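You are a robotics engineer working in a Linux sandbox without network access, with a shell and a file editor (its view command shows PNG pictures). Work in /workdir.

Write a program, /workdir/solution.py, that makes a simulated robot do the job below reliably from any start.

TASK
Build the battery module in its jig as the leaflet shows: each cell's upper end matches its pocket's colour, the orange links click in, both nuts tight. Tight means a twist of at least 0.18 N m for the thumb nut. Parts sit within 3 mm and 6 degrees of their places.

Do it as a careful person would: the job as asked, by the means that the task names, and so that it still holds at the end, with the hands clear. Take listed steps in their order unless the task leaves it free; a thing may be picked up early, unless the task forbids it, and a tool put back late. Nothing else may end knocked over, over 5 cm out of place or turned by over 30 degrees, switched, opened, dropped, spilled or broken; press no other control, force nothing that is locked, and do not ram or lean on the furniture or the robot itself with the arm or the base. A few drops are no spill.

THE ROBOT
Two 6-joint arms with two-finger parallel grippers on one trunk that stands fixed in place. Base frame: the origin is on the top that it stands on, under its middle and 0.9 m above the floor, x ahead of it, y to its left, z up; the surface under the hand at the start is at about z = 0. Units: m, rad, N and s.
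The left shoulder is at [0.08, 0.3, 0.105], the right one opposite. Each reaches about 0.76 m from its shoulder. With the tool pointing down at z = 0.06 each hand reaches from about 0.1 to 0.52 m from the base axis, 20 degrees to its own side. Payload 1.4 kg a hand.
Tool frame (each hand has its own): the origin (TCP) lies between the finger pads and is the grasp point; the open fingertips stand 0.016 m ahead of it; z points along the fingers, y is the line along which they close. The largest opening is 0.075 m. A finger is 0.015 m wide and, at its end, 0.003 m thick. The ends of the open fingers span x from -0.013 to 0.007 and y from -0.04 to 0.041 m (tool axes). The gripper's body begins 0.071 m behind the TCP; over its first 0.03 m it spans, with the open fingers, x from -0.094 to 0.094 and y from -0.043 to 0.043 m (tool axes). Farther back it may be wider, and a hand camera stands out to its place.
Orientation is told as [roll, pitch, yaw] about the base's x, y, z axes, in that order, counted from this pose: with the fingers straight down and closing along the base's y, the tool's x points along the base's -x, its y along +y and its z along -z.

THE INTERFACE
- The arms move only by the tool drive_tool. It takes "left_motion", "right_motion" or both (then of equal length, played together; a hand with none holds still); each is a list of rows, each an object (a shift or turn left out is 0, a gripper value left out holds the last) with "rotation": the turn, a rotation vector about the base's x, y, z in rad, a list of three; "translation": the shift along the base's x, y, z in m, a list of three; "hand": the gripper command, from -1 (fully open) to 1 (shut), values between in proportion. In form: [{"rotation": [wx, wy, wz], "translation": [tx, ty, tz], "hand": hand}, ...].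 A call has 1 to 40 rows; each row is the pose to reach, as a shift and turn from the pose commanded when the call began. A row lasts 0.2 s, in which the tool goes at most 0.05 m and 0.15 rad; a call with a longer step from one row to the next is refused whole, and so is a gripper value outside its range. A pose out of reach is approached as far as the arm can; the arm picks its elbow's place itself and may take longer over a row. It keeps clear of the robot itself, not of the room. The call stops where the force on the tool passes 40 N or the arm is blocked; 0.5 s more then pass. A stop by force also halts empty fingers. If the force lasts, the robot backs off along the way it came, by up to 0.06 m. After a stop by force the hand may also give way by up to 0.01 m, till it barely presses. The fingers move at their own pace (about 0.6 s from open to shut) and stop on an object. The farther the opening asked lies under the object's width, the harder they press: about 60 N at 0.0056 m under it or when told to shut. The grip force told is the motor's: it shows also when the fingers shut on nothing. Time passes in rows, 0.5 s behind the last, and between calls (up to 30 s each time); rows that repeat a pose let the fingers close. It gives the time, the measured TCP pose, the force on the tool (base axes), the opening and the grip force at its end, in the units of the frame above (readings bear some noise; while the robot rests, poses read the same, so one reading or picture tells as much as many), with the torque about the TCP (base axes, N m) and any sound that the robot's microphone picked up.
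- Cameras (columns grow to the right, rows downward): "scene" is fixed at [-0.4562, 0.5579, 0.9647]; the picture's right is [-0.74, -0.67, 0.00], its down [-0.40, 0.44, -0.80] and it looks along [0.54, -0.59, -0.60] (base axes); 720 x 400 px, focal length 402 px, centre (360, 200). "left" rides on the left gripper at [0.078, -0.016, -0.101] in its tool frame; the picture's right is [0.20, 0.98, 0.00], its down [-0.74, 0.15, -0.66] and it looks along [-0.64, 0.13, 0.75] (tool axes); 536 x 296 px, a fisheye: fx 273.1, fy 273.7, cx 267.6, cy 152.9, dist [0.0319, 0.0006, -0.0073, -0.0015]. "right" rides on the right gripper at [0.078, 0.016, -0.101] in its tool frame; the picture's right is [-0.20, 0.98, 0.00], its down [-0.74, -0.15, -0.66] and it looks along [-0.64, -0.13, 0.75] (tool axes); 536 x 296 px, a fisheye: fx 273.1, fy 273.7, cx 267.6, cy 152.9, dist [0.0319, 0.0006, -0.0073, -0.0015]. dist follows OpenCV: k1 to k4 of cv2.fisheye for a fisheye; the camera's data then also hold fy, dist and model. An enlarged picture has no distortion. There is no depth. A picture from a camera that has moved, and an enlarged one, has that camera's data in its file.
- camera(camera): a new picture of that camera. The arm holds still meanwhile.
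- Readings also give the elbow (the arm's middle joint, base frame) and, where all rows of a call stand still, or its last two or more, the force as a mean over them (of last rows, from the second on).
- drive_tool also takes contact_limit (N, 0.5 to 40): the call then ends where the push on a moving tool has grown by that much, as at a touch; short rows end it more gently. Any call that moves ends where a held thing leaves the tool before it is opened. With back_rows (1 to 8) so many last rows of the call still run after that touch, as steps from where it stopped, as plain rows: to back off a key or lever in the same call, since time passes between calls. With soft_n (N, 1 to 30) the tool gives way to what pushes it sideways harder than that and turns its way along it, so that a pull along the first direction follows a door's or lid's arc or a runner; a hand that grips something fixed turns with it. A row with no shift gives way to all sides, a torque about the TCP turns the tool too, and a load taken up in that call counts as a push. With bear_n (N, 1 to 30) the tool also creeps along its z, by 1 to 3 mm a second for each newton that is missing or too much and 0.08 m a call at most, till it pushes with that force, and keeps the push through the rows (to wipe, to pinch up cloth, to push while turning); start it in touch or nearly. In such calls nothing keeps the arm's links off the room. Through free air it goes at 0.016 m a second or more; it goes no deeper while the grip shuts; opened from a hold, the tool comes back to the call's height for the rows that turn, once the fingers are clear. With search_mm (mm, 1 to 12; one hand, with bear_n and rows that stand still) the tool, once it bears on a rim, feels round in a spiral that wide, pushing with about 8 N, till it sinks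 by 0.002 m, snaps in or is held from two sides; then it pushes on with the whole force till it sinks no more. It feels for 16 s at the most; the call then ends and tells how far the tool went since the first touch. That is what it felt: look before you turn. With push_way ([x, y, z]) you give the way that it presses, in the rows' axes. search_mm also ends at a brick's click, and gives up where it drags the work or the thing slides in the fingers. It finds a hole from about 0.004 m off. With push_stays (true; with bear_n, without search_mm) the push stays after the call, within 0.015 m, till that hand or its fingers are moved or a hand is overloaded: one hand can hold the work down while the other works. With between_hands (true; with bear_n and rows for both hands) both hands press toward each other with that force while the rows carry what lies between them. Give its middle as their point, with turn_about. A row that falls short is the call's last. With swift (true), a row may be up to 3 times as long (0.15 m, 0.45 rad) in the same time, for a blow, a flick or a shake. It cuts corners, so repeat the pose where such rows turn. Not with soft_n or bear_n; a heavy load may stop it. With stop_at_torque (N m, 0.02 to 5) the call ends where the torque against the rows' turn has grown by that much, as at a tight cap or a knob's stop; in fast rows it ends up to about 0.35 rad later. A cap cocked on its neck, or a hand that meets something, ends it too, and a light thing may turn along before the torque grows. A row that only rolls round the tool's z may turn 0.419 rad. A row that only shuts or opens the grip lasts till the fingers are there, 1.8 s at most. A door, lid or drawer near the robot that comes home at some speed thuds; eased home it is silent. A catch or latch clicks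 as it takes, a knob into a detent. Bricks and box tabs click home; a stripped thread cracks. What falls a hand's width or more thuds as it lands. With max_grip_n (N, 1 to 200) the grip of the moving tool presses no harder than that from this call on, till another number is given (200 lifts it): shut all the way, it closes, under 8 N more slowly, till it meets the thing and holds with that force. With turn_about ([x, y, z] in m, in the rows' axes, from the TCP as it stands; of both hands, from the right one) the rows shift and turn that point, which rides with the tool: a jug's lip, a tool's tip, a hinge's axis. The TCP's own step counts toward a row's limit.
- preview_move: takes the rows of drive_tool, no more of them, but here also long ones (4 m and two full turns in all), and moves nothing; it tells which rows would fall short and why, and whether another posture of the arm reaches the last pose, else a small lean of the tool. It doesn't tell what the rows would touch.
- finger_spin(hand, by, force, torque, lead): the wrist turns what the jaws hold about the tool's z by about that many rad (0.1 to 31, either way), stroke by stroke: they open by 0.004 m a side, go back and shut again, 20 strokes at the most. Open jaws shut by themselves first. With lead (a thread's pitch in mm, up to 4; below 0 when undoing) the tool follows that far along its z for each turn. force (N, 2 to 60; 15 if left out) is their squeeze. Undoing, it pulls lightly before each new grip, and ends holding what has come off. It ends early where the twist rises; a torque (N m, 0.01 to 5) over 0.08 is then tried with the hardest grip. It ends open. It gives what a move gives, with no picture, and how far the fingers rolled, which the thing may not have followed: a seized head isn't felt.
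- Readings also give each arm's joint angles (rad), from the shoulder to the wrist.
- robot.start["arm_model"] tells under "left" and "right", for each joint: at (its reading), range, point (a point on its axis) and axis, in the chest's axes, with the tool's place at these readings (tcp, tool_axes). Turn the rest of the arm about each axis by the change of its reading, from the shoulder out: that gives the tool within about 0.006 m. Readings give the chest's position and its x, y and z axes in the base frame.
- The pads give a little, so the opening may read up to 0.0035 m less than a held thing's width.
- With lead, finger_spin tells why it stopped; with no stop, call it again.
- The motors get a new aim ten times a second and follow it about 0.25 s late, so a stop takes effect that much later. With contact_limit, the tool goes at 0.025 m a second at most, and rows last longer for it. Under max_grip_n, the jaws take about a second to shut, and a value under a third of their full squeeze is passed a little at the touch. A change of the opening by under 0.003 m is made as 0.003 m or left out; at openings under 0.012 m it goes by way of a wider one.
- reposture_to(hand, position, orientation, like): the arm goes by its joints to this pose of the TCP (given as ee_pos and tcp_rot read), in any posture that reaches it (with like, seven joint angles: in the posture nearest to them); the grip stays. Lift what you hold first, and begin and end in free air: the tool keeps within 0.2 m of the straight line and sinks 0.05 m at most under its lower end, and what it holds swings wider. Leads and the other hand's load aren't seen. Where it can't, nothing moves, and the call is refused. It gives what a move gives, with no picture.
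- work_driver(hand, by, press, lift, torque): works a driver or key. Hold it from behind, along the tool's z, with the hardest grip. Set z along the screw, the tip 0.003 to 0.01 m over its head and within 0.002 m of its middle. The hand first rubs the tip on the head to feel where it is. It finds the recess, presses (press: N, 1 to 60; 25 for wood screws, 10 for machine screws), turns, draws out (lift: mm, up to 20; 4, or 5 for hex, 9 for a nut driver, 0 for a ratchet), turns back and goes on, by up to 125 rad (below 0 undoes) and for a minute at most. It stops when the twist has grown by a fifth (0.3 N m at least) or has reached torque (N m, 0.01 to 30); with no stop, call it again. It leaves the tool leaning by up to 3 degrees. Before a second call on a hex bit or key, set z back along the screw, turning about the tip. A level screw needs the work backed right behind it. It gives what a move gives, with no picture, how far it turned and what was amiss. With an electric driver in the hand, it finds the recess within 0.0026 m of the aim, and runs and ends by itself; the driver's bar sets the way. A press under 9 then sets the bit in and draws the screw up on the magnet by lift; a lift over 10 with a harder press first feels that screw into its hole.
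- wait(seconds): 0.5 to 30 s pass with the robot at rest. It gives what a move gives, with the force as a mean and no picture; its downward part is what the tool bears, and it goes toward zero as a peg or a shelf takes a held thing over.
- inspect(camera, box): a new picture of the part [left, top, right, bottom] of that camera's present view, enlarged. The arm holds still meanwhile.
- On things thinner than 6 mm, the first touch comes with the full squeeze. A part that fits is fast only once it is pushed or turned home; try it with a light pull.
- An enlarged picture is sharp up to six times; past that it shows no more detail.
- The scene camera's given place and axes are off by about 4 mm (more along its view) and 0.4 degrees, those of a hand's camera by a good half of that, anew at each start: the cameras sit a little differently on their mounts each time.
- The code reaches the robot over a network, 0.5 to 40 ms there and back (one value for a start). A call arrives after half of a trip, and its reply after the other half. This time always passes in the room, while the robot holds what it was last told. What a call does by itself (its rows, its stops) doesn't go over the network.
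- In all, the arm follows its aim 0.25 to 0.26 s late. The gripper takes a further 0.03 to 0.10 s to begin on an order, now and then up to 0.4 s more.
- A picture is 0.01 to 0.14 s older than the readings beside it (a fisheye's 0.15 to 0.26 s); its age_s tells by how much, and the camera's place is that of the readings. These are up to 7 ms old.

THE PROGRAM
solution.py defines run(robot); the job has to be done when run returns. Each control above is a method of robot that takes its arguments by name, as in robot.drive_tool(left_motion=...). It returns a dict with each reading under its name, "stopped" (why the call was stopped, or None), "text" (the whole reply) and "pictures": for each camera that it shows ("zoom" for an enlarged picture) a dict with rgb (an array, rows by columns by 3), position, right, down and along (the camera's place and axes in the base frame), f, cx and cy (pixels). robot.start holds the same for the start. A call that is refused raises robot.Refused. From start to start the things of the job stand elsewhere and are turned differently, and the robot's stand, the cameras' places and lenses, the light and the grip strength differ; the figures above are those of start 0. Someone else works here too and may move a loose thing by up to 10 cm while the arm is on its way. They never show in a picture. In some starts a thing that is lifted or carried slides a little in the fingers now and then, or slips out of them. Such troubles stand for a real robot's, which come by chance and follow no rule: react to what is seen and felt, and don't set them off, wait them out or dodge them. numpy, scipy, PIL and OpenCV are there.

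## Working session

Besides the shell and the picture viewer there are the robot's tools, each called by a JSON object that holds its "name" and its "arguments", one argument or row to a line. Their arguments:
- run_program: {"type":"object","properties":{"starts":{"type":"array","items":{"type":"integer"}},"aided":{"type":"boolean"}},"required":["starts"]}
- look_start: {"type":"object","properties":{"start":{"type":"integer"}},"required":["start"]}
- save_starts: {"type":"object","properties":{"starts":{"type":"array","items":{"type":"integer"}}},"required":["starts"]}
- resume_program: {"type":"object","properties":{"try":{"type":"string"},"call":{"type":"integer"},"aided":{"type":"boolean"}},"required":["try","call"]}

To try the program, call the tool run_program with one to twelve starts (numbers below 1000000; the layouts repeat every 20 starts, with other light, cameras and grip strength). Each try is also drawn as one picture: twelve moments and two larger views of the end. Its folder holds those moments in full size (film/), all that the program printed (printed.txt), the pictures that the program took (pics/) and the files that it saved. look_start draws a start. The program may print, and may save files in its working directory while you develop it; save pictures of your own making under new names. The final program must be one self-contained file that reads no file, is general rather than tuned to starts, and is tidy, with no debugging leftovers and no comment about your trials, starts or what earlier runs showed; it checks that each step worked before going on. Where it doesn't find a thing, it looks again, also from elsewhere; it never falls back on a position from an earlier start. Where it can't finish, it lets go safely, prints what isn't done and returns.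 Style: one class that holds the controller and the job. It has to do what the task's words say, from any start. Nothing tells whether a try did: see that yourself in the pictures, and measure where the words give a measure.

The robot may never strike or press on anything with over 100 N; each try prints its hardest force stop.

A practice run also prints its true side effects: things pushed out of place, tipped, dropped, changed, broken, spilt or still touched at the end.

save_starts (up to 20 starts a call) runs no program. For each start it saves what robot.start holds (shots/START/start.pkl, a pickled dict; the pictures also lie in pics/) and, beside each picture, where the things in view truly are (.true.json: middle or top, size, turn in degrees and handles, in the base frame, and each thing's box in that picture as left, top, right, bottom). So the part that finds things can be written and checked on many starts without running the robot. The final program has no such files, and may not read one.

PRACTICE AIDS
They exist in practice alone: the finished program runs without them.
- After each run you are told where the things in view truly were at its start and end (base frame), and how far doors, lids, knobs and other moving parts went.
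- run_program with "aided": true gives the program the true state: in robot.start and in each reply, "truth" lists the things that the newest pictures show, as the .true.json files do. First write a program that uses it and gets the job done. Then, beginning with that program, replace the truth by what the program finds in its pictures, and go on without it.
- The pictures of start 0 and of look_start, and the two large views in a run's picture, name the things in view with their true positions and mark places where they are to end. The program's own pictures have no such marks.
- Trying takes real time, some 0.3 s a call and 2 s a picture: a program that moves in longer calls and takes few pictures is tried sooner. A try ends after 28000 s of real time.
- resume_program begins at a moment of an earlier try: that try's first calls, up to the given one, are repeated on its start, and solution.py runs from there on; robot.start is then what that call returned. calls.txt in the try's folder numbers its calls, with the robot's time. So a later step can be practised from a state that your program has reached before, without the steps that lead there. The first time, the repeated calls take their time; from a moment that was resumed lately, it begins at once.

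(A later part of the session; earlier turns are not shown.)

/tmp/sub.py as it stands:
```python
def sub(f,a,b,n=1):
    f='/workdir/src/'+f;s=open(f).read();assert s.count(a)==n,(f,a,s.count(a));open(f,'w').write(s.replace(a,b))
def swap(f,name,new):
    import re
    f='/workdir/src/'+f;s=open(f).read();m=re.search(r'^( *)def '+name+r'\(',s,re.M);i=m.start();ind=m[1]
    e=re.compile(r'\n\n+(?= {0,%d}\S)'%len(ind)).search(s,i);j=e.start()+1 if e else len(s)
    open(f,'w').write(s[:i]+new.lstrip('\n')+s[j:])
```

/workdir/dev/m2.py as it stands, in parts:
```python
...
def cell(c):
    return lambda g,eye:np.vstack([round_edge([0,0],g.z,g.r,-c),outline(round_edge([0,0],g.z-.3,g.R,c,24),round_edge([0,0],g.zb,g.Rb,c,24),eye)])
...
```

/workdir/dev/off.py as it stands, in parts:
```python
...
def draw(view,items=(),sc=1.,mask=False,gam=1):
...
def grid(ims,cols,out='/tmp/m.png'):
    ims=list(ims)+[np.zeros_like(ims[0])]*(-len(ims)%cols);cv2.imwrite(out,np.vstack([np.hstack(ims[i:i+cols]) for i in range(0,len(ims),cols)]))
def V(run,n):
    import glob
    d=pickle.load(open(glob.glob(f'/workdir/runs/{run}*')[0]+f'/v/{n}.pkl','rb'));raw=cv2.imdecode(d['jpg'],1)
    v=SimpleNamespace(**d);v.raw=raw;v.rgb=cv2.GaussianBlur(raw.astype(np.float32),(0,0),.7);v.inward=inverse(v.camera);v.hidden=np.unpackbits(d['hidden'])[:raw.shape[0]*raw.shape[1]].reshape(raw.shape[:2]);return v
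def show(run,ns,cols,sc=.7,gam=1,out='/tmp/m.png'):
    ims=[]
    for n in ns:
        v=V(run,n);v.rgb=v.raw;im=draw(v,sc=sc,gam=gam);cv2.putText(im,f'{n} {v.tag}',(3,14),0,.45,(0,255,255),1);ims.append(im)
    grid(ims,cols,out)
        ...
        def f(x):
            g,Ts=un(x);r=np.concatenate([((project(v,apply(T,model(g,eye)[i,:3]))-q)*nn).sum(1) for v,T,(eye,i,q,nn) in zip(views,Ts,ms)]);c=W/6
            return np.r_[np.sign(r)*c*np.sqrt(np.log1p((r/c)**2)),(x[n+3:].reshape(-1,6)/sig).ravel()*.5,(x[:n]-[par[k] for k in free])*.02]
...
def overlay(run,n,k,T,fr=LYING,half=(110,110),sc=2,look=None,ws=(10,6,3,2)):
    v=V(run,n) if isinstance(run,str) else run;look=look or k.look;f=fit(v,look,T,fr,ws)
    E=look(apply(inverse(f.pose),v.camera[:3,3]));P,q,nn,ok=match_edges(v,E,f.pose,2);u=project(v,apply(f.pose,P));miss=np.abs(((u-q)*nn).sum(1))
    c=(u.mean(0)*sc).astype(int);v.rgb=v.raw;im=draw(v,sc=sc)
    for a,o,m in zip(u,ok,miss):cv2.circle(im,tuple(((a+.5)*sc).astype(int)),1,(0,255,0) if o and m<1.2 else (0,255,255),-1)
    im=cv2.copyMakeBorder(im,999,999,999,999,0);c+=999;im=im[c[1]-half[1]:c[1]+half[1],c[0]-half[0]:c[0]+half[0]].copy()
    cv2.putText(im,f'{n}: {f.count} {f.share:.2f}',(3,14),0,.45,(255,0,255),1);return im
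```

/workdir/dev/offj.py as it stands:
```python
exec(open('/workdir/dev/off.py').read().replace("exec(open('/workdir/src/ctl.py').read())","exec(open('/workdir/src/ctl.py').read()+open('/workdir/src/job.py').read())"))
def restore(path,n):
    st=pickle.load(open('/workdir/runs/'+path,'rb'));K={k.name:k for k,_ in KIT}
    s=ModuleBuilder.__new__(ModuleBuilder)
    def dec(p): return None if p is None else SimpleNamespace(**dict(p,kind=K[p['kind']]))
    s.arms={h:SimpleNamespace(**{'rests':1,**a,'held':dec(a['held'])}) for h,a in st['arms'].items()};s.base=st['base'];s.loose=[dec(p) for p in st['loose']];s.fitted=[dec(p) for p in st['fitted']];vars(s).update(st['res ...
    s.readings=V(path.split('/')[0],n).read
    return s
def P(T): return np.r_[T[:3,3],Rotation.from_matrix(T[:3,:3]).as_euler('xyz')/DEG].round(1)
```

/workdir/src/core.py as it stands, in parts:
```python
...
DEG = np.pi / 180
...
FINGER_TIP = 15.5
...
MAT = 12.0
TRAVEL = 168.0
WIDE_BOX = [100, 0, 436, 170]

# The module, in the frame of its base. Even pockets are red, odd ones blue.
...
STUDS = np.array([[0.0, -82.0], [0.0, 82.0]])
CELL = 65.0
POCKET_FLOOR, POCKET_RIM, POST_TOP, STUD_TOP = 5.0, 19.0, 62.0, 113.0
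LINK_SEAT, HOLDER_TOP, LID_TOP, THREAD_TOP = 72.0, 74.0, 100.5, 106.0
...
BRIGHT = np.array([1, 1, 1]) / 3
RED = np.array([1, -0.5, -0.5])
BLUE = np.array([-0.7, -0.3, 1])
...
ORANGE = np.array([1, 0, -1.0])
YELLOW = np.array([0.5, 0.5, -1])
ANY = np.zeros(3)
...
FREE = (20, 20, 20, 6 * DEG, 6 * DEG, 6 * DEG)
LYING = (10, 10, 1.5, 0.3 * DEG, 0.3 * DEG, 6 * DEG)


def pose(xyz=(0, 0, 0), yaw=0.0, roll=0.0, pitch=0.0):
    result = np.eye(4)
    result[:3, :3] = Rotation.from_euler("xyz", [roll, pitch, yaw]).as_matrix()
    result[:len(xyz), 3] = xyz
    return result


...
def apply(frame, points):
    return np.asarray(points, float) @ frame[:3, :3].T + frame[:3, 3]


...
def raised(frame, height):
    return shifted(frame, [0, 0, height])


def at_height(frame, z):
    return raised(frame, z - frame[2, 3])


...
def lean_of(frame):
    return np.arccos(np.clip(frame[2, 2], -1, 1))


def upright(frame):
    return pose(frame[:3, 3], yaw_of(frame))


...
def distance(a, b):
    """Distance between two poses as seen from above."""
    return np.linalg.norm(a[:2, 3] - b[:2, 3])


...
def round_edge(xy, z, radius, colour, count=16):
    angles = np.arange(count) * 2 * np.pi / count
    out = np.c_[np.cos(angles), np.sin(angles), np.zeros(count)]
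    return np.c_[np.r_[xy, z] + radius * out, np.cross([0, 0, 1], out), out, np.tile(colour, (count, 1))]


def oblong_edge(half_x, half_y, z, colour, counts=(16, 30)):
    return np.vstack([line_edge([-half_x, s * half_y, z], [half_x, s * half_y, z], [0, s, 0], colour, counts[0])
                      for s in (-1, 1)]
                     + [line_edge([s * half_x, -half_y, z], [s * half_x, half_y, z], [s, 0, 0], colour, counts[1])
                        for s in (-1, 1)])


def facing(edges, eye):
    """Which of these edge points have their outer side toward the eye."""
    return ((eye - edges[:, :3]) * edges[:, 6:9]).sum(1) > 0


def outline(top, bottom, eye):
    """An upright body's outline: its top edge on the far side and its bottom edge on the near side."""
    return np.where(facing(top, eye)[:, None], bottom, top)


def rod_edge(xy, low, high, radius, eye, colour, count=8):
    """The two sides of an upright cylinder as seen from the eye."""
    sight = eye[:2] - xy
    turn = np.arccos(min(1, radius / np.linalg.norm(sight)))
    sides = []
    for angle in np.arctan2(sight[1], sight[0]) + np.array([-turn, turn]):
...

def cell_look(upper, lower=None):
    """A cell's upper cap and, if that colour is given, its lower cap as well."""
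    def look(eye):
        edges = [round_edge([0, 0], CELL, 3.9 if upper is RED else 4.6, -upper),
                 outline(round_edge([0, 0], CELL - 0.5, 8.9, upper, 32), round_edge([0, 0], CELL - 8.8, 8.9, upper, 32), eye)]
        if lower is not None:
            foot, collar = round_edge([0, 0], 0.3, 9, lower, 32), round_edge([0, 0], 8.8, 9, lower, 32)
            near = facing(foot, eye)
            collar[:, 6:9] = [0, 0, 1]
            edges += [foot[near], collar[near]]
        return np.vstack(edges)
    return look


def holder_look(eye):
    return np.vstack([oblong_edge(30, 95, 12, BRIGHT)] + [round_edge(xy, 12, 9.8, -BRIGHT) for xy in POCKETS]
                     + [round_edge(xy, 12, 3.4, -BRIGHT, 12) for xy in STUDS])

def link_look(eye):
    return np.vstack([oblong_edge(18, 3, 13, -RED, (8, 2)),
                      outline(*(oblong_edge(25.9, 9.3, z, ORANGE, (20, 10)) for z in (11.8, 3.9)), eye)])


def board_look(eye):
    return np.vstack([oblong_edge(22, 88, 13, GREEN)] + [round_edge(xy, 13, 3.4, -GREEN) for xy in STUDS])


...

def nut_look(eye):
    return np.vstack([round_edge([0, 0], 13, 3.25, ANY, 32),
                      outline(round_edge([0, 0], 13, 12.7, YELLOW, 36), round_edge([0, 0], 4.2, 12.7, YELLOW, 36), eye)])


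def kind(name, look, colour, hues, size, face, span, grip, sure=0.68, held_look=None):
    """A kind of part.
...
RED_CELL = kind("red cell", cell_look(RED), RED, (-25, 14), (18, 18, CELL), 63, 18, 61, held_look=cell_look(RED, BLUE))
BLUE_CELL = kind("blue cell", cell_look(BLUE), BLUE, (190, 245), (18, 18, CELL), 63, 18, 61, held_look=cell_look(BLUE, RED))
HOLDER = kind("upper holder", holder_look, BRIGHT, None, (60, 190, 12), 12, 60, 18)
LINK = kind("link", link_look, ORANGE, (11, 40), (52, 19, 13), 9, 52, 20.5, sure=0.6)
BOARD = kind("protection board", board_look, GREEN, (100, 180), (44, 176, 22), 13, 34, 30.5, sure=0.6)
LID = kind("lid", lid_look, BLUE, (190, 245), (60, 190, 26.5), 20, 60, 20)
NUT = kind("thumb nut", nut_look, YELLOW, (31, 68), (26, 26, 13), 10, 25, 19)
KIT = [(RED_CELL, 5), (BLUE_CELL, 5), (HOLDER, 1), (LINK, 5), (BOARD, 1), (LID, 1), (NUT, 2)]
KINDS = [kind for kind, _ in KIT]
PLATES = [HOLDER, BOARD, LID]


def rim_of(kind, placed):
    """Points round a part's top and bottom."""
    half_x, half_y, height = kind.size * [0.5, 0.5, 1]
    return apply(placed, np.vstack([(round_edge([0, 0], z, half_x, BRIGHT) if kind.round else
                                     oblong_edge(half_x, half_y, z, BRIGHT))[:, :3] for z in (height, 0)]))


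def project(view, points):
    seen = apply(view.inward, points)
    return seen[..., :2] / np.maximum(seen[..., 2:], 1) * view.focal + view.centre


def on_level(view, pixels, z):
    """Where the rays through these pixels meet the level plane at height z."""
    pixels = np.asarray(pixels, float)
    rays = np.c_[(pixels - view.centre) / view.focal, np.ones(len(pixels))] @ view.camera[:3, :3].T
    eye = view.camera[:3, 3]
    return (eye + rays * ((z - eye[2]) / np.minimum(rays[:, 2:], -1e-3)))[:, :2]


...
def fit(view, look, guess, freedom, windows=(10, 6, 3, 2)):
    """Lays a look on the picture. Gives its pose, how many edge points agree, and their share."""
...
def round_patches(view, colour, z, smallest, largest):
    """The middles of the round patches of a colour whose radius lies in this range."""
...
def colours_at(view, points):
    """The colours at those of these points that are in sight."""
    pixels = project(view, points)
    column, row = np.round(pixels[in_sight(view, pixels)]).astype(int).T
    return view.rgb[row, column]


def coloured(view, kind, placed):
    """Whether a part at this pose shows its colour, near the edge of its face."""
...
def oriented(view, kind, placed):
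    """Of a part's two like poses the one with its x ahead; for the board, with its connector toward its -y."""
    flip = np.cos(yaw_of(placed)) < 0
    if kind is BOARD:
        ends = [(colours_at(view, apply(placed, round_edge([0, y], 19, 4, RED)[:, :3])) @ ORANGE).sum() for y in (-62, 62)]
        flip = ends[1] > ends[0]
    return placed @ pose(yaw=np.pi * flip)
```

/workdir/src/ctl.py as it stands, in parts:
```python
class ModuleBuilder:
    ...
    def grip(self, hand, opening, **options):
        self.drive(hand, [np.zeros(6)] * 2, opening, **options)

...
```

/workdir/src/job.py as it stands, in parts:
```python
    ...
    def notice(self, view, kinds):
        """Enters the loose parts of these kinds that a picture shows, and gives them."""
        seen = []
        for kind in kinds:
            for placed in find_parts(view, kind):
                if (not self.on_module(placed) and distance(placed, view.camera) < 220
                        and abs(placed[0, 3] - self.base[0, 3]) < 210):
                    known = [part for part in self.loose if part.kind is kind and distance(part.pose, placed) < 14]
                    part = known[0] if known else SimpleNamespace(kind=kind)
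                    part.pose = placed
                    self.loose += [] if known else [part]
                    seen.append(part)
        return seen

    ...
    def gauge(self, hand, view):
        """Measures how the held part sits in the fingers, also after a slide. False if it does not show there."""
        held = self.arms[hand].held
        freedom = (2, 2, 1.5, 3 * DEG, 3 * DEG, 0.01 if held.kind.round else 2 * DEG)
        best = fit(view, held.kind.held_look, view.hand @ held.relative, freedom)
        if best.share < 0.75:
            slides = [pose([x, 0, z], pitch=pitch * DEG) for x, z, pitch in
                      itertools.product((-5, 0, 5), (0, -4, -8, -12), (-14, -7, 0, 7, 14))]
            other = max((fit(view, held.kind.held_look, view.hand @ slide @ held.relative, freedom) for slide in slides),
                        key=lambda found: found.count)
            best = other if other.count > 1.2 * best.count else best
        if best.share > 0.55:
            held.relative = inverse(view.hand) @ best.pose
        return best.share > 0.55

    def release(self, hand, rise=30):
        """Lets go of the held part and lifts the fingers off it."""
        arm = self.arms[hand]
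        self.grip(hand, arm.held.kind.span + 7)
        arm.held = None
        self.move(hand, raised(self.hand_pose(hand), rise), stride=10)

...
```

View /tmp/m.png

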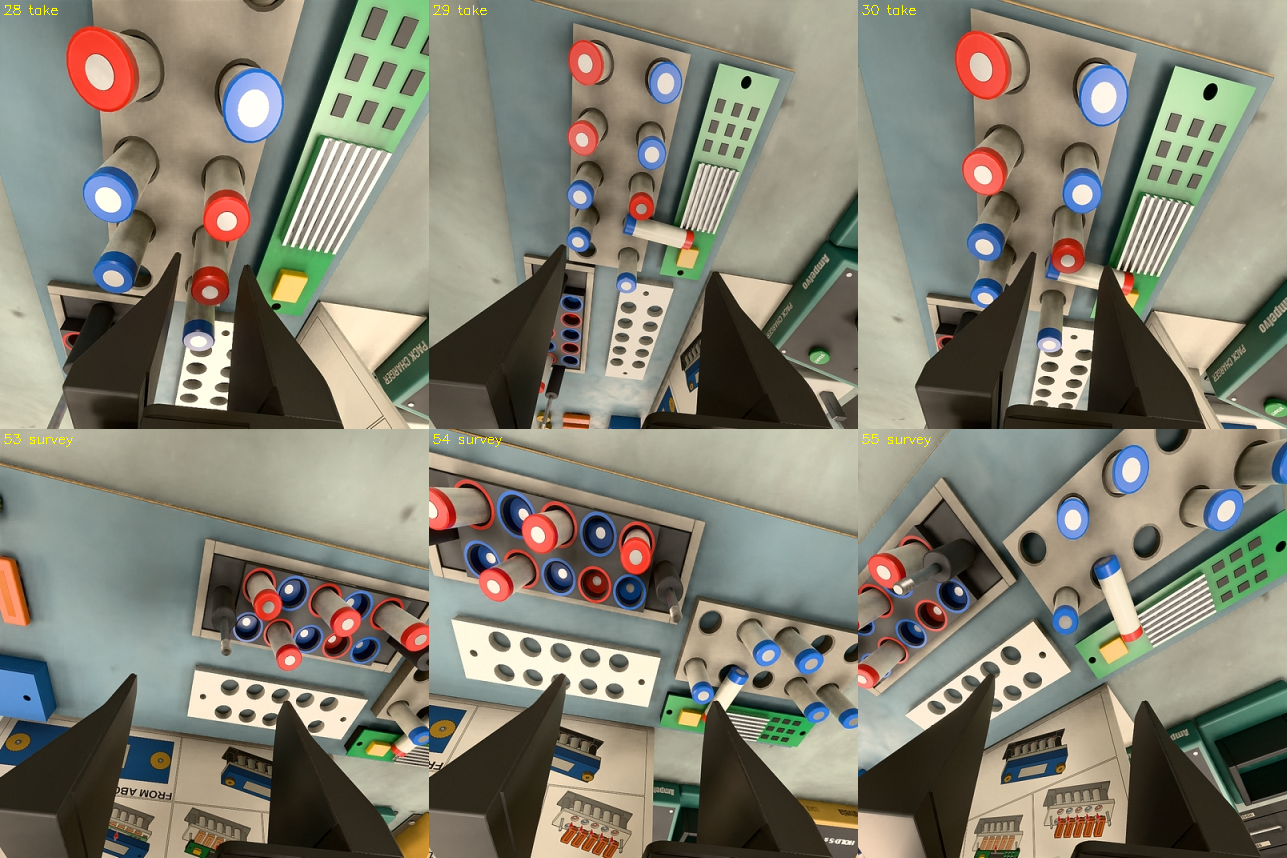

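```bash
cd /workdir; cat dev/off.py; python3 - <<'E'
exec(open('/workdir/dev/offj.py').read())
import glob
ims=[]
for n in (33,37,41,45):
    v=V('026_start31',n);print(n,v.rgb.shape,v.focal,P(v.hand))
    c=project(v,np.array([291.,-95,18]));print(c)
    x,y=c.astype(int);x=np.clip(x,90,v.rgb.shape[1]-90);y=np.clip(y,90,v.rgb.shape[0]-90)
    ims.append(cv2.resize(v.rgb[y-90:y+90,x-90:x+90].astype(np.uint8),None,fx=2,fy=2,interpolation=cv2.INTER_CUBIC))
from PIL import Image
Image.fromarray(np.hstack(ims)).save('/tmp/m.png')
E
```

```text
import pickle,sys,time
exec(open('/workdir/src/core.py').read());exec(open('/workdir/src/ctl.py').read())
np.set_printoptions(precision=2,suppress=True,linewidth=170)
def load(s,run='005'):
    L,st=pickle.load(open(f'/workdir/runs/{run}_start{s}/log.pkl','rb'))
    S=pickle.load(open(f'/workdir/shots/{s}/start.pkl','rb'))
    return ModuleBuilder(SimpleNamespace(start=S)),L
def vw(b,l): b.readings=l['read'];return b.new_view(l['h'],l['pic'])
def draw(view,items=(),sc=1.,mask=False,gam=1):
    im=(255*(np.clip(view.rgb[...,::-1],0,255)/255)**gam).astype(np.uint8)
    if mask:im[view.hidden>0]=im[view.hidden>0]//2+np.uint8([60,0,60])
    im=cv2.resize(im,None,fx=sc,fy=sc,interpolation=cv2.INTER_CUBIC if sc>1 else cv2.INTER_AREA)
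    for look,T in items:
        P=look(apply(inverse(T),view.camera[:3,3]))[:,:3] if callable(look) else look
        for u in project(view,apply(T,P)):
            if np.abs(u).max()<3000: cv2.circle(im,tuple(np.round(((u+.5)*sc-.5)*16).astype(int)),12,(0,255,0),-1,cv2.LINE_AA,4)
    return im
def grid(ims,cols,out='/tmp/m.png'):
    ims=list(ims)+[np.zeros_like(ims[0])]*(-len(ims)%cols);cv2.imwrite(out,np.vstack([np.hstack(ims[i:i+cols]) for i in range(0,len(ims),cols)]))
def V(run,n):
    import glob
    d=pickle.load(open(glob.glob(f'/workdir/runs/{run}*')[0]+f'/v/{n}.pkl','rb'));raw=cv2.imdecode(d['jpg'],1)
    v=SimpleNamespace(**d);v.raw=raw;v.rgb=cv2.GaussianBlur(raw.astype(np.float32),(0,0),.7);v.inward=inverse(v.camera);v.hidden=np.unpackbits(d['hidden'])[:raw.shape[0]*raw.shape[1]].reshape(raw.shape[:2]);return v
def show(run,ns,cols,sc=.7,gam=1,out='/tmp/m.png'):
    ims=[]
    for n in ns:
        v=V(run,n);v.rgb=v.raw;im=draw(v,sc=sc,gam=gam);cv2.putText(im,f'{n} {v.tag}',(3,14),0,.45,(0,255,255),1);ims.append(im)
    grid(ims,cols,out)
def bundle(views,model,par,T0,free,sig=(.5,.5,.4,.1*DEG,.1*DEG,.2*DEG),Ws=(12,8,5,3,2,2),thr=None):
    par=dict(par);n=len(free);x=np.r_[[par[k] for k in free],np.zeros(3+6*len(views))]
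    def un(x):
        g=SimpleNamespace(**dict(par,**dict(zip(free,x))));T=T0@pose(x[n:n+2],x[n+2])
        return g,[T@from_twist(x[n+3+6*j:][:6]) for j in range(len(views))]
    for W in Ws:
        g,Ts=un(x);ms=[]
        for v,T in zip(views,Ts):
            eye=apply(inverse(T),v.camera[:3,3]);E=model(g,eye);k=in_sight(v,project(v,apply(T,E[:,:3])));P,q,nn,ok=match_edges(v,E,T,W);ms.append((eye,np.where(k)[0][ok],q[ok],nn[ok]))
        def f(x):
            g,Ts=un(x);r=np.concatenate([((project(v,apply(T,model(g,eye)[i,:3]))-q)*nn).sum(1) for v,T,(eye,i,q,nn) in zip(views,Ts,ms)]);c=W/6
            return np.r_[np.sign(r)*c*np.sqrt(np.log1p((r/c)**2)),(x[n+3:].reshape(-1,6)/sig).ravel()*.5,(x[:n]-[par[k] for k in free])*.02]
        r=least_squares(f,x,x_scale=np.r_[np.ones(n),1,1,.02,np.tile(sig,len(views))],max_nfev=8);x=r.x
    g,Ts=un(x);print({k:round(float(v),2) for k,v in zip(free,x)},'pos',(T0@pose(x[n:n+2]))[:2,3],'med',np.median(np.abs(r.fun)).round(2))
    return g,Ts
def rect(v,T,hx,hy,z,ppm=4):
    x,y=np.meshgrid(np.arange(hx,-hx,-1/ppm),np.arange(hy,-hy,-1/ppm),indexing='ij');uv=project(v,apply(T,np.stack([x,y,0*x+z],-1))).astype(np.float32)
    return cv2.remap(v.raw[...,::-1].copy(),uv[...,0],uv[...,1],cv2.INTER_CUBIC)
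import os; os.system('rm -f /tmp/m.png')
def overlay(run,n,k,T,fr=LYING,half=(110,110),sc=2,look=None,ws=(10,6,3,2)):
    v=V(run,n) if isinstance(run,str) else run;look=look or k.look;f=fit(v,look,T,fr,ws)
    E=look(apply(inverse(f.pose),v.camera[:3,3]));P,q,nn,ok=match_edges(v,E,f.pose,2);u=project(v,apply(f.pose,P));miss=np.abs(((u-q)*nn).sum(1))
    c=(u.mean(0)*sc).astype(int);v.rgb=v.raw;im=draw(v,sc=sc)
    for a,o,m in zip(u,ok,miss):cv2.circle(im,tuple(((a+.5)*sc).astype(int)),1,(0,255,0) if o and m<1.2 else (0,255,255),-1)
    im=cv2.copyMakeBorder(im,999,999,999,999,0);c+=999;im=im[c[1]-half[1]:c[1]+half[1],c[0]-half[0]:c[0]+half[0]].copy()
    cv2.putText(im,f'{n}: {f.count} {f.share:.2f}',(3,14),0,.45,(255,0,255),1);return im
33 (536, 536, 3) 340.9 [273.5 -83.3 173.9  -0.4  -1.9  48.1]
[239.35 234.5 ]
37 (536, 536, 3) 340.9 [ 238.9 -134.5  175.9    0.    -0.3   91.5]
[212.54 290.62]
41 (536, 536, 3) 340.9 [248.1 -77.  174.    0.2  -1.4  47.9]
[212.72 259.5 ]
45 (536, 536, 3) 340.9 [314.6 -95.6 175.9  -0.1  -3.   48.7]
[285.99 190.73]
```

View /tmp/m.png

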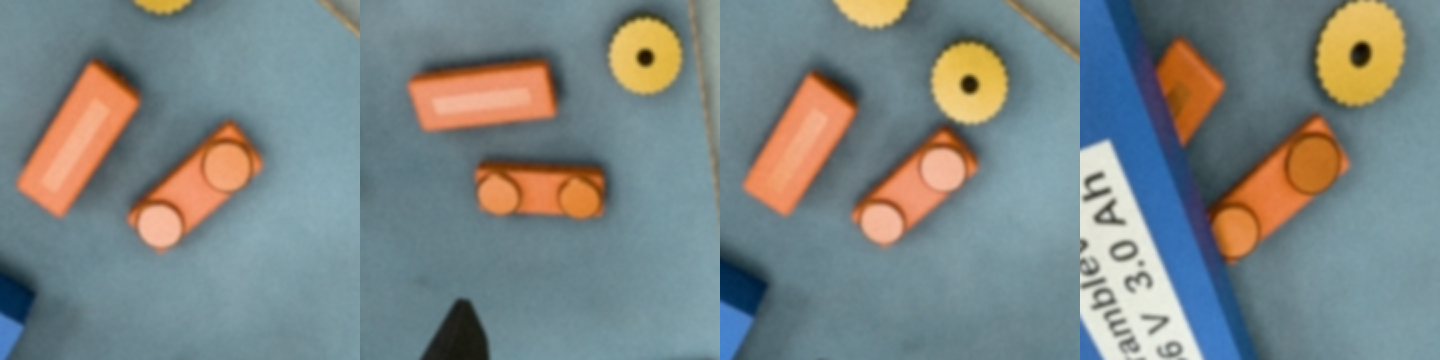

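```bash
cd /workdir/src; python3 - <<'E'
exec(open('/tmp/sub.py').read())
sub('job.py','''        self.grip(hand, arm.held.kind.span + 7)
        arm.held = None''','''        self.grip(hand, arm.held.kind.span + (7 if arm.held.kind in CELLS else 14))
        arm.held = None''')
sub('core.py','''PLATES = [HOLDER, BOARD, LID]
''','''CELLS, PLATES = [RED_CELL, BLUE_CELL], [HOLDER, BOARD, LID]
''')
swap('core.py','outline','''
def outline(top, bottom, eye):
    """The outline that the edges of a straight body's two ends give it, from any side."""
    rows = []
    for edges, up in ((top, 1), (bottom, -1)):
        edges = edges[facing(edges, eye) != (up * (eye[2] - edges[:, 2]) > 0)]
        edges[:, 8] = up
        rows.append(edges)
    return np.vstack(rows)
''')
swap('core.py','cell_look','''
def cell_look(upper, lower=None):
    """A cell's upper cap or, if the other cap's colour is given too, the whole cell."""
    def look(eye):
        edges = [] if lower is None else [rod_edge([0, 0], 10, CELL - 10, 9, eye, ANY)]
        for colour, end, up in [(upper, CELL, 1)] + [(lower, 0, -1)] * (lower is not None):
            rim, collar = (round_edge([0, 0], end - up * depth, 8.9, colour, 32) for depth in (0.5, 8.8))
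            end_shows = up * (eye[2] - end) > 0
            rim, collar = rim[facing(rim, eye) != end_shows], collar[facing(collar, eye)]
            rim[:, 8], collar[:, 6:9] = up, [0, 0, -up]
            edges += [rim, collar]
            if up * (eye[2] - end) > 0.3 * np.linalg.norm(eye):
                edges.append(round_edge([0, 0], end, 3.9 if colour is RED else 4.6, -colour))
        return np.vstack(edges)
    return look
''')
swap('core.py','link_look','''
def link_look(eye):
    body = outline(*(oblong_edge(25.9, 9.3, z, ORANGE, (20, 10)) for z in (11.8, 3.9)), eye)
    if eye[2] > 0.3 * np.linalg.norm(eye):
        return np.vstack([oblong_edge(18, 3, 13, -RED, (8, 2)), body])
    contacts = np.vstack([round_edge([x, 0], 0, 7.6, ANY) for x in (-16.5, 16.5)])
    return np.vstack([contacts[facing(contacts, eye) | (eye[2] < 0)], body])
''')
swap('core.py','nut_look','''
def nut_look(eye):
    return np.vstack([round_edge([0, 0], 13 * (eye[2] > 6), 3.25, ANY, 32),
                      outline(round_edge([0, 0], 13, 12.7, YELLOW, 36), round_edge([0, 0], 4.2, 12.7, YELLOW, 36), eye)])
''')
E
cd /workdir; cat > /tmp/t1.py <<'E'
exec(open('/workdir/dev/offj.py').read())
ims=[]
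for n in (33,35,37,39,41,43,45):
    v=V('026_start31',n);best=None
    for yaw in range(0,180,20):
      for x in (-8,0,8):
        for y in (-8,0,8):
            T=pose([291+x,-93+y,MAT+13],yaw*DEG,np.pi);f=fit(v,link_look,T,LYING,(14,9,5,3,2))
            if best is None or f.count>best.count: best=f
    up=fit(v,link_look,at_height(upright(best.pose),MAT),LYING)
    print(n,P(best.pose),best.count,best.share,'as upright',up.share,P(up.pose))
    ims.append(overlay('026_start31',n,LINK,best.pose,sc=4,half=(160,160)))
grid(ims,4)
E
python3 /tmp/t1.py
```

```text
33 [ 291.5  -89.5   24.4 -180.    -0.   -13.2] 92 1.0 as upright 0.725 [291.  -90.   11.1   0.    0.  -13.4]
35 [291.8 -88.1  24.5 180.    0.  166.1] 38 0.8636363636363636 as upright 0.6153846153846154 [291.3 -89.4  10.2   0.   -0.  166.2]
37 [ 292.6  -91.1   24.5 -180.     0.   -13.1] 89 0.967391304347826 as upright 0.7125 [291.8 -92.1  11.1  -0.   -0.  -13.5]
39 [ 292.3  -90.1   24.9 -180.    -0.    -7.7] 22 0.9565217391304348 as upright 0.8666666666666667 [291.9 -95.1  11.9   0.   -0.  -13. ]
41 [ 291.7  -89.8   24.8 -180.    -0.   -13.6] 90 0.9782608695652174 as upright 0.7 [291.1 -90.2  11.3   0.    0.  -13.7]
43 [ 287.1 -114.5   24.8 -180.    -0.    82.9] 23 0.6764705882352942 as upright 0.6785714285714286 [ 289.  -117.6   12.1    0.    -0.    84. ]
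45 [ 292.2  -90.3   24.2 -180.     0.   -13.1] 80 0.8695652173913043 as upright 0.5625 [292.1 -90.8  11.1   0.   -0.  -13.9]
```

View /tmp/m.png

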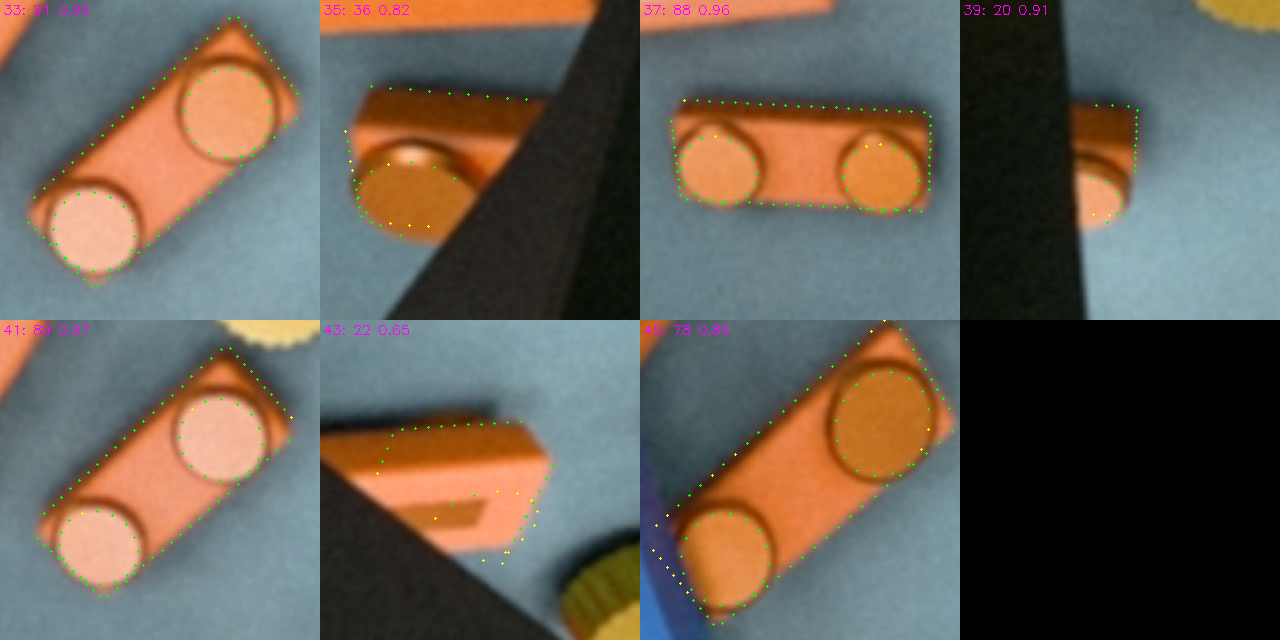

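```bash
cd /workdir/src; python3 - <<'E'
exec(open('/tmp/sub.py').read())
sub('core.py','''LYING = (10, 10, 1.5, 0.3 * DEG, 0.3 * DEG, 6 * DEG)
''','''LYING = (10, 10, 1.5, 0.3 * DEG, 0.3 * DEG, 6 * DEG)
FALLEN = (8, 8, 8, 5 * DEG, 5 * DEG, 5 * DEG)
''')
swap('core.py','patches','''
def blobs(view, colour):
    """Outlines of the patches of a colour, at several thresholds."""
    total = view.rgb.sum(2)
    if colour is BRIGHT:
        strength, thresholds = total / np.median(total[view.hidden == 0]), (1.9, 1.65, 1.45, 1.3, 1.15)
    else:
        strength, thresholds = view.rgb @ colour.astype(np.float32) / (total + 30), (0.26, 0.19, 0.14, 0.1, 0.065, 0.04)
    for threshold in thresholds:
        mask = ((strength > threshold) & (view.hidden == 0)).astype(np.uint8)
        for contour in cv2.findContours(mask, cv2.RETR_LIST, cv2.CHAIN_APPROX_NONE)[0]:
            if cv2.contourArea(contour, oriented=True) < -40:
                yield contour[:, 0]


def patches(view, colour, z):
    """The patches of a colour, laid on the level plane at height z."""
    return [on_level(view, blob, z).astype(np.float32) for blob in blobs(view, colour)]
''')
swap('core.py','find_parts','''
def guesses_on(view, kind, level, roll=0.0):
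    """Poses in which a part that rests on this level, rolled over so far, would make a patch of the picture."""
    rest, guesses = resting(kind, roll), []
    size = np.ptp(rim_of(kind, rest), axis=0)
    face = level + kind.face * size[2] / kind.size[2]
    if abs(size[0] - size[1]) < 1:
        return [pose([*xy, level]) @ rest
                for xy in round_patches(view, kind.colour, face, 0.425 * size[0], 0.6 * size[0] + 3)]
    wanted = np.sort(size[:2])
    for patch in patches(view, kind.colour, face):
        middle, sides, angle = cv2.minAreaRect(patch)
        guess = pose([*middle, level], (angle + 90 * ((sides[0] > sides[1]) != (size[0] > size[1]))) * DEG) @ rest
        if ((np.sort(sides) > 0.9 * wanted - 2).all() and (np.sort(sides) < 1.08 * wanted + 1.2 * size[2]).all()
                and all(distance(guess, other) > 4 for other in guesses)):
            guesses.append(guess)
    return guesses


def cap_places(view, colour):
    """Where the patches of a colour would be if they were cell caps, going by their size."""
    places = []
    for blob in blobs(view, colour):
        rays = np.c_[(blob - view.centre) / view.focal, np.ones(len(blob))]
        rays /= np.linalg.norm(rays, axis=1, keepdims=True)
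        middle = (rays.min(0) + rays.max(0)) / 2
        place = apply(view.camera, middle * 9.8 / np.linalg.norm(rays - middle, axis=1).max())
        if -40 < place[2] < 130 and all(np.linalg.norm(place - other) > 6 for other in places):
            places.append(place)
    return places


def fallen_cells(view, kind):
    """Poses in which a lying or leaning cell would make a red and a blue patch of the picture."""
    eye, guesses = view.camera[:3, 3], []
    for pair in itertools.product(*(cap_places(view, colour) for colour in (kind.colour, BLUE if kind is RED_CELL else RED))):
        sight = (pair - eye) / (eye - pair)[:, 2:]
        flat = eye + sight * (CELL - 9) / max(np.linalg.norm(sight[0] - sight[1]), 1e-3)
        for upper, lower in (pair, flat):
            x, y, z = upper - lower
            if abs(np.linalg.norm([x, y, z]) - (CELL - 9)) < 14 and np.abs((upper - pair[0], lower - pair[1])).max() < 45:
                guesses.append(pose((upper + lower) / 2, np.arctan2(x, -y), np.arctan2(np.hypot(x, y), z)) @ pose([0, 0, -CELL / 2]))
    return guesses


def find_parts(view, kind, anywhere=False):
    """The poses of the parts of a kind that stand on the mat or, if so asked, lie anywhere and anyhow."""
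    trials = [(guess, LYING) for guess in guesses_on(view, kind, MAT)]
    if anywhere:
        rolls = [0] if kind in CELLS + PLATES else np.arange(4) * np.pi / 2
        guesses = [guess for level in LEVELS[:3 if kind in CELLS else None] for roll in rolls
                   for guess in guesses_on(view, kind, level, roll)]
        trials += [(guess, FALLEN) for guess in guesses + (fallen_cells(view, kind) if kind in CELLS else [])]
    ranked, found = [], []
    for guess, freedom in trials:
        result = fit(view, look_of(kind, guess), guess, freedom, (14, 9, 5, 3, 2))
        lowest = rim_of(kind, result.pose)[:, 2].min()
        score = result.share - 0.08 * (freedom is FALLEN)
        if (score > kind.sure and result.count > 24 and coloured(view, kind, result.pose)
                and (-8 < lowest < STUD_TOP + 15 if freedom is FALLEN else abs(lowest - MAT) < 7)):
            ranked.append((score, result.pose))
    for _, placed in sorted(ranked, key=lambda option: -option[0]):
        if not any(coincide(view, kind, placed, other) for other in found):
            found.append(placed)
    return [oriented(view, kind, placed) for placed in found]


def coincide(view, kind, a, b):
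    """Whether parts at these two poses would show their colour at the same spot of the picture."""
    seen = apply(view.inward, [apply(placed, pinch_point(kind)) for placed in (a, b)])
    return np.linalg.norm(seen[0] - seen[1] * seen[0, 2] / seen[1, 2]) < 10
''')
sub('core.py','''def project(view, points):''','''def resting(kind, roll):
    """The pose of a part that rests over the origin, rolled over by this angle."""
    rolled = pose(roll=roll) @ pose(-pinch_point(kind) * (kind not in CELLS) - [0, 0, CELL / 2 * (kind in CELLS)])
    return raised(rolled, -rim_of(kind, rolled)[:, 2].min())


def pinch_point(kind):
    """The point of a part, a little under its top, about which the fingers may take it from any side."""
    return np.array([0, 0, kind.grip - FINGER_TIP + (6 if kind in CELLS else 3)])


def look_of(kind, placed):
    """Of a cell that stands only the upper cap is sure to show."""
    return kind.look if lean_of(placed) < 25 * DEG else kind.whole_look


def project(view, points):''')
sub('core.py','held_look','whole_look',5)
sub('job.py','held_look','whole_look',2)
sub('core.py','''TRAVEL = 168.0
''','''TRAVEL = 168.0
LEVELS = (MAT, 0, 28, 45, 65, 86, 105)
''')
E
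sed -i 's/held_look/whole_look/' ../dev/shares.py
cd /workdir; cat > dev/stray.py <<'E'
exec(open('/workdir/dev/offj.py').read())
run=sys.argv[1];ks=[globals()[k] for k in sys.argv[2].split(',')];ns=[]
for a in sys.argv[3:]:
    ns+=list(range(int(a.split('-')[0]),int(a.split('-')[-1])+1))
ims=[]
for n in ns:
    v=V(run,n);items=[]
    for k in ks:
        t=time.time();F=find_parts(v,k,True);out=[]
        for T in F:
            f=fit(v,look_of(k,T),T,FALLEN,(3,2));low=rim_of(k,T)[:,2].min()
            odd=lean_of(T)>2*DEG or abs(low-MAT)>4
            if odd: out.append(f'{apply(T,[0,0,k.size[2]/2]).round()} lean {lean_of(T)/DEG:.0f} low {low:.0f} sh {f.share:.2f}/{f.count}');items.append((look_of(k,T),T))
        print(n,k.name,f'{time.time()-t:.1f}s',len(F)-len(out),'normal;',' | '.join(out))
    v.rgb=v.raw;im=draw(v,items,sc=float(os.environ.get('SC',.8)));cv2.putText(im,str(n),(3,14),0,.45,(0,255,255),1);ims.append(im)
grid(ims[:12],4 if len(ims)>6 else 3)
E
python3 dev/stray.py 026_start31 RED_CELL 3 7 11 15 19-25
```

```text
3 red cell 4.3s 4 normal; 
7 red cell 3.2s 2 normal; [292. 155.  51.] lean 9 low 18 sh 0.88/42 | [273. 158.  31.] lean 126 low 4 sh 0.82/53 | [320. 286.  40.] lean 86 low 29 sh 0.81/65
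11 red cell 4.5s 1 normal; [326. 201.  35.] lean 85 low 23 sh 0.85/68 | [320. 284.  38.] lean 93 low 27 sh 0.81/65 | [262. 159.  75.] lean 23 low 42 sh 0.83/40
15 red cell 3.9s 0 normal; [326. 200.  23.] lean 86 low 12 sh 0.92/72
19 red cell 2.6s 0 normal; [325. 200.  25.] lean 90 low 16 sh 0.86/55
20 red cell 2.6s 1 normal; [317. 286.  39.] lean 92 low 29 sh 0.90/72 | [322. 205.  24.] lean 90 low 15 sh 0.76/73
21 red cell 4.8s 1 normal; [287. 179.  56.] lean 19 low 22 sh 1.00/32 | [325. 204.  23.] lean 90 low 14 sh 0.91/86 | [319. 288.  41.] lean 91 low 31 sh 0.76/61
22 red cell 4.6s 0 normal; [250. 138.  42.] lean 91 low 33 sh 0.90/72 | [309. 163.  38.] lean 63 low 15 sh 0.91/86 | [315. 277.  43.] lean 87 low 33 sh 0.82/79
23 red cell 2.7s 0 normal; [324. 200.  24.] lean 89 low 15 sh 0.94/75 | [255. 108.  55.] lean 4 low 22 sh 0.65/31
24 red cell 1.5s 0 normal; 
25 red cell 2.4s 1 normal; [223. 108.  49.] lean 11 low 15 sh 0.75/33 | [249. 130.  48.] lean 12 low 14 sh 0.81/39
```

View /tmp/m.png

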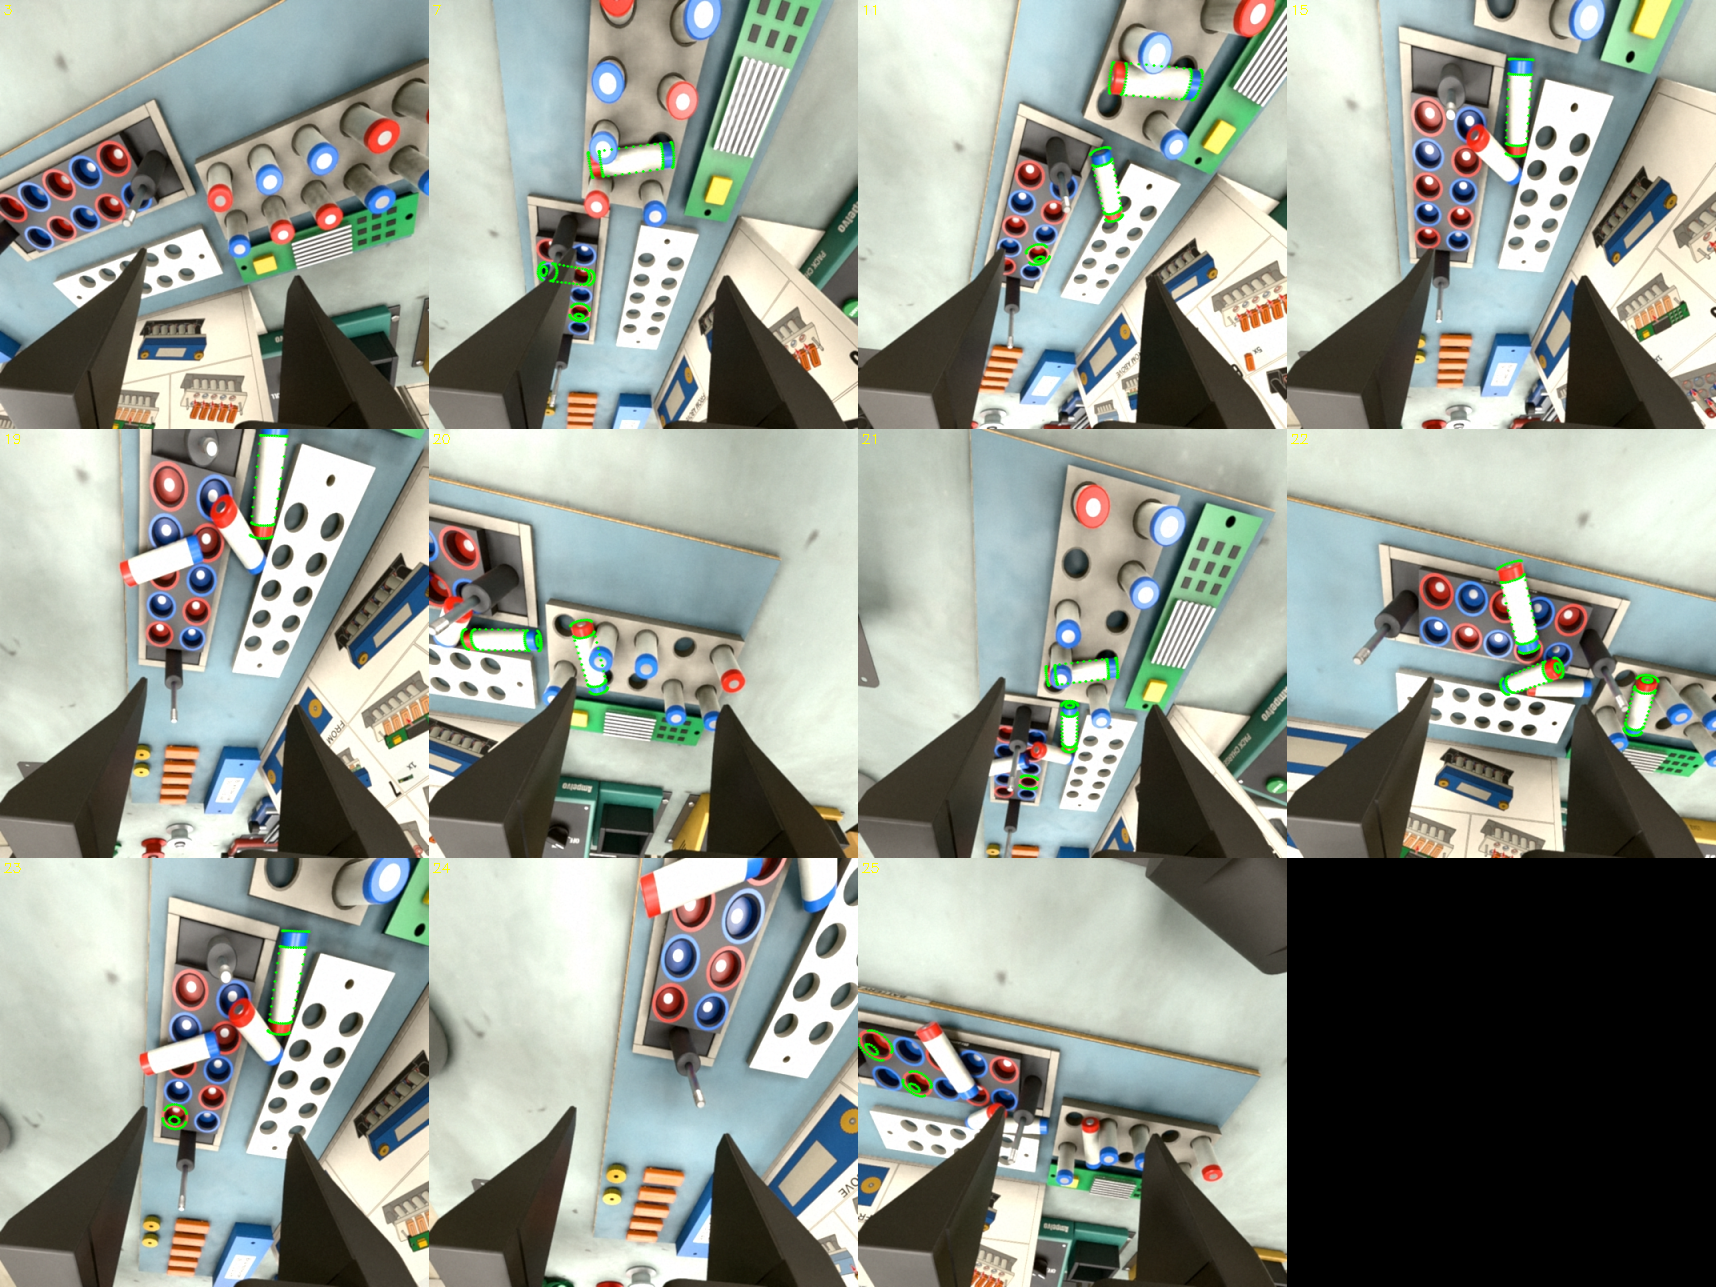

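```bash
cd /workdir/src; python3 - <<'E'
exec(open('/tmp/sub.py').read())
swap('core.py','fallen_cells','''
def fallen_cells(view, kind):
    """Poses in which a lying or leaning cell would make a pale patch of the picture, or a red and a blue one."""
    eye = view.camera[:3, 3]
    guesses = [guess @ pose([0, 0, -CAP]) for level in LEVELS[:5] for roll in (-np.pi / 2, np.pi / 2)
               for guess in guesses_on(view, SLEEVE, level, roll)]
    for pair in itertools.product(*(cap_places(view, colour) for colour in (kind.colour, BLUE if kind is RED_CELL else RED))):
        sight = (pair - eye) / (eye - pair)[:, 2:]
        flat = eye + sight * (CELL - CAP) / max(np.linalg.norm(sight[0] - sight[1]), 1e-3)
        for upper, lower in (pair, flat):
            x, y, z = upper - lower
            if abs(np.linalg.norm([x, y, z]) - (CELL - CAP)) < 14 and np.abs((upper - pair[0], lower - pair[1])).max() < 45:
                guesses.append(pose((upper + lower) / 2, np.arctan2(x, -y), np.arctan2(np.hypot(x, y), z)) @ pose([0, 0, -CELL / 2]))
    sleeves = [colours_at(view, apply(guess, np.outer(np.linspace(15, 50, 8), [0, 0, 1]))) for guess in guesses]
    pale = 0.9 * np.median(view.rgb[view.hidden == 0].min(1))
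    return [guess for guess, colours in zip(guesses, sleeves) if (colours.min(1) > pale).sum() > 4]
''')
swap('core.py','find_parts','''
def find_parts(view, kind, anywhere=False):
    """The poses of the parts of a kind that stand on the mat or, if so asked, lie anywhere and anyhow."""
    trials = [(guess, LYING, 0) for guess in guesses_on(view, kind, MAT)]
    if anywhere and kind in CELLS:
        trials += [(guess, LYING, 0.15) for level in (0, MAT + POCKET_FLOOR, 29) for guess in guesses_on(view, kind, level)]
        trials += [(guess, FALLEN, 0.03) for guess in fallen_cells(view, kind)]
    elif anywhere:
        trials += [(guess, FALLEN, 0.08) for level in LEVELS for roll in np.arange(1 if kind in PLATES else 4) * np.pi / 2
                   for guess in guesses_on(view, kind, level, roll)]
    ranked, found = [], []
    for guess, freedom, doubt in trials:
        result = fit(view, look_of(kind, guess), guess, freedom, (14, 9, 5, 3, 2))
        if (result.share - doubt > kind.sure and result.count > 24 and coloured(view, kind, result.pose)
                and (abs(result.pose[2, 3] - guess[2, 3]) < 7 or freedom is FALLEN and underside(kind, result.pose) > -8)):
            ranked.append((result.share - doubt, result.pose))
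    for _, placed in sorted(ranked, key=lambda option: -option[0]):
        if not any(coincide(view, kind, placed, other) for other in found):
            found.append(placed)
    return [oriented(view, kind, placed) for placed in found]
''')
swap('core.py','resting','''
def underside(kind, placed):
    return rim_of(kind, placed)[:, 2].min()


def resting(kind, roll):
    """The pose of a part that rests over the origin, rolled over by this angle."""
    rolled = pose(roll=roll) @ pose([0, 0, -kind.size[2] / 2])
    return raised(rolled, -underside(kind, rolled))
''')
sub('core.py','''CELL = 65.0
''','''CELL, CAP = 65.0, 8.8
''')
sub('core.py','''for depth in (0.5, 8.8))''','''for depth in (0.5, CAP))''')
sub('core.py','''KIT = [(RED''','''SLEEVE = kind("cell sleeve", None, BRIGHT, None, (15, 15, CELL - 2 * CAP), 30, 18, 0)
KIT = [(RED''')
E
cd /workdir; python3 dev/stray.py 026_start31 RED_CELL 3 7 11 15 19-25
```

```text
3 red cell 1.1s 4 normal; 
7 red cell 1.1s 3 normal; [320. 286.  40.] lean 86 low 29 sh 0.81/65
11 red cell 1.0s 1 normal; [326. 201.  35.] lean 85 low 23 sh 0.85/68 | [320. 284.  38.] lean 93 low 27 sh 0.81/65
15 red cell 0.9s 0 normal; [326. 200.  22.] lean 86 low 11 sh 0.94/73 | [315. 162.  26.] lean 68 low 5 sh 0.98/92
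19 red cell 0.8s 0 normal; [253. 140.  43.] lean 89 low 33 sh 0.88/70 | [325. 200.  25.] lean 89 low 15 sh 0.89/57 | [315. 164.  29.] lean 68 low 9 sh 0.91/86
20 red cell 1.4s 1 normal; [320. 286.  34.] lean 93 low 23 sh 0.91/73 | [325. 203.  21.] lean 88 low 11 sh 0.78/75
21 red cell 2.0s 1 normal; [325. 204.  23.] lean 90 low 14 sh 0.91/86 | [319. 287.  40.] lean 90 low 31 sh 0.75/60
22 red cell 1.6s 0 normal; [250. 138.  41.] lean 92 low 31 sh 0.94/75 | [321. 285.  33.] lean 92 low 22 sh 0.93/89 | [316. 165.  26.] lean 69 low 7 sh 0.90/86
23 red cell 1.1s 0 normal; [314. 163.  29.] lean 67 low 8 sh 0.98/94 | [324. 200.  24.] lean 89 low 14 sh 0.95/76 | [252. 139.  41.] lean 88 low 31 sh 0.91/73
24 red cell 0.5s 0 normal; 
25 red cell 0.8s 1 normal; [318. 284.  39.] lean 90 low 30 sh 0.95/91 | [252. 140.  41.] lean 92 low 31 sh 0.91/71
```

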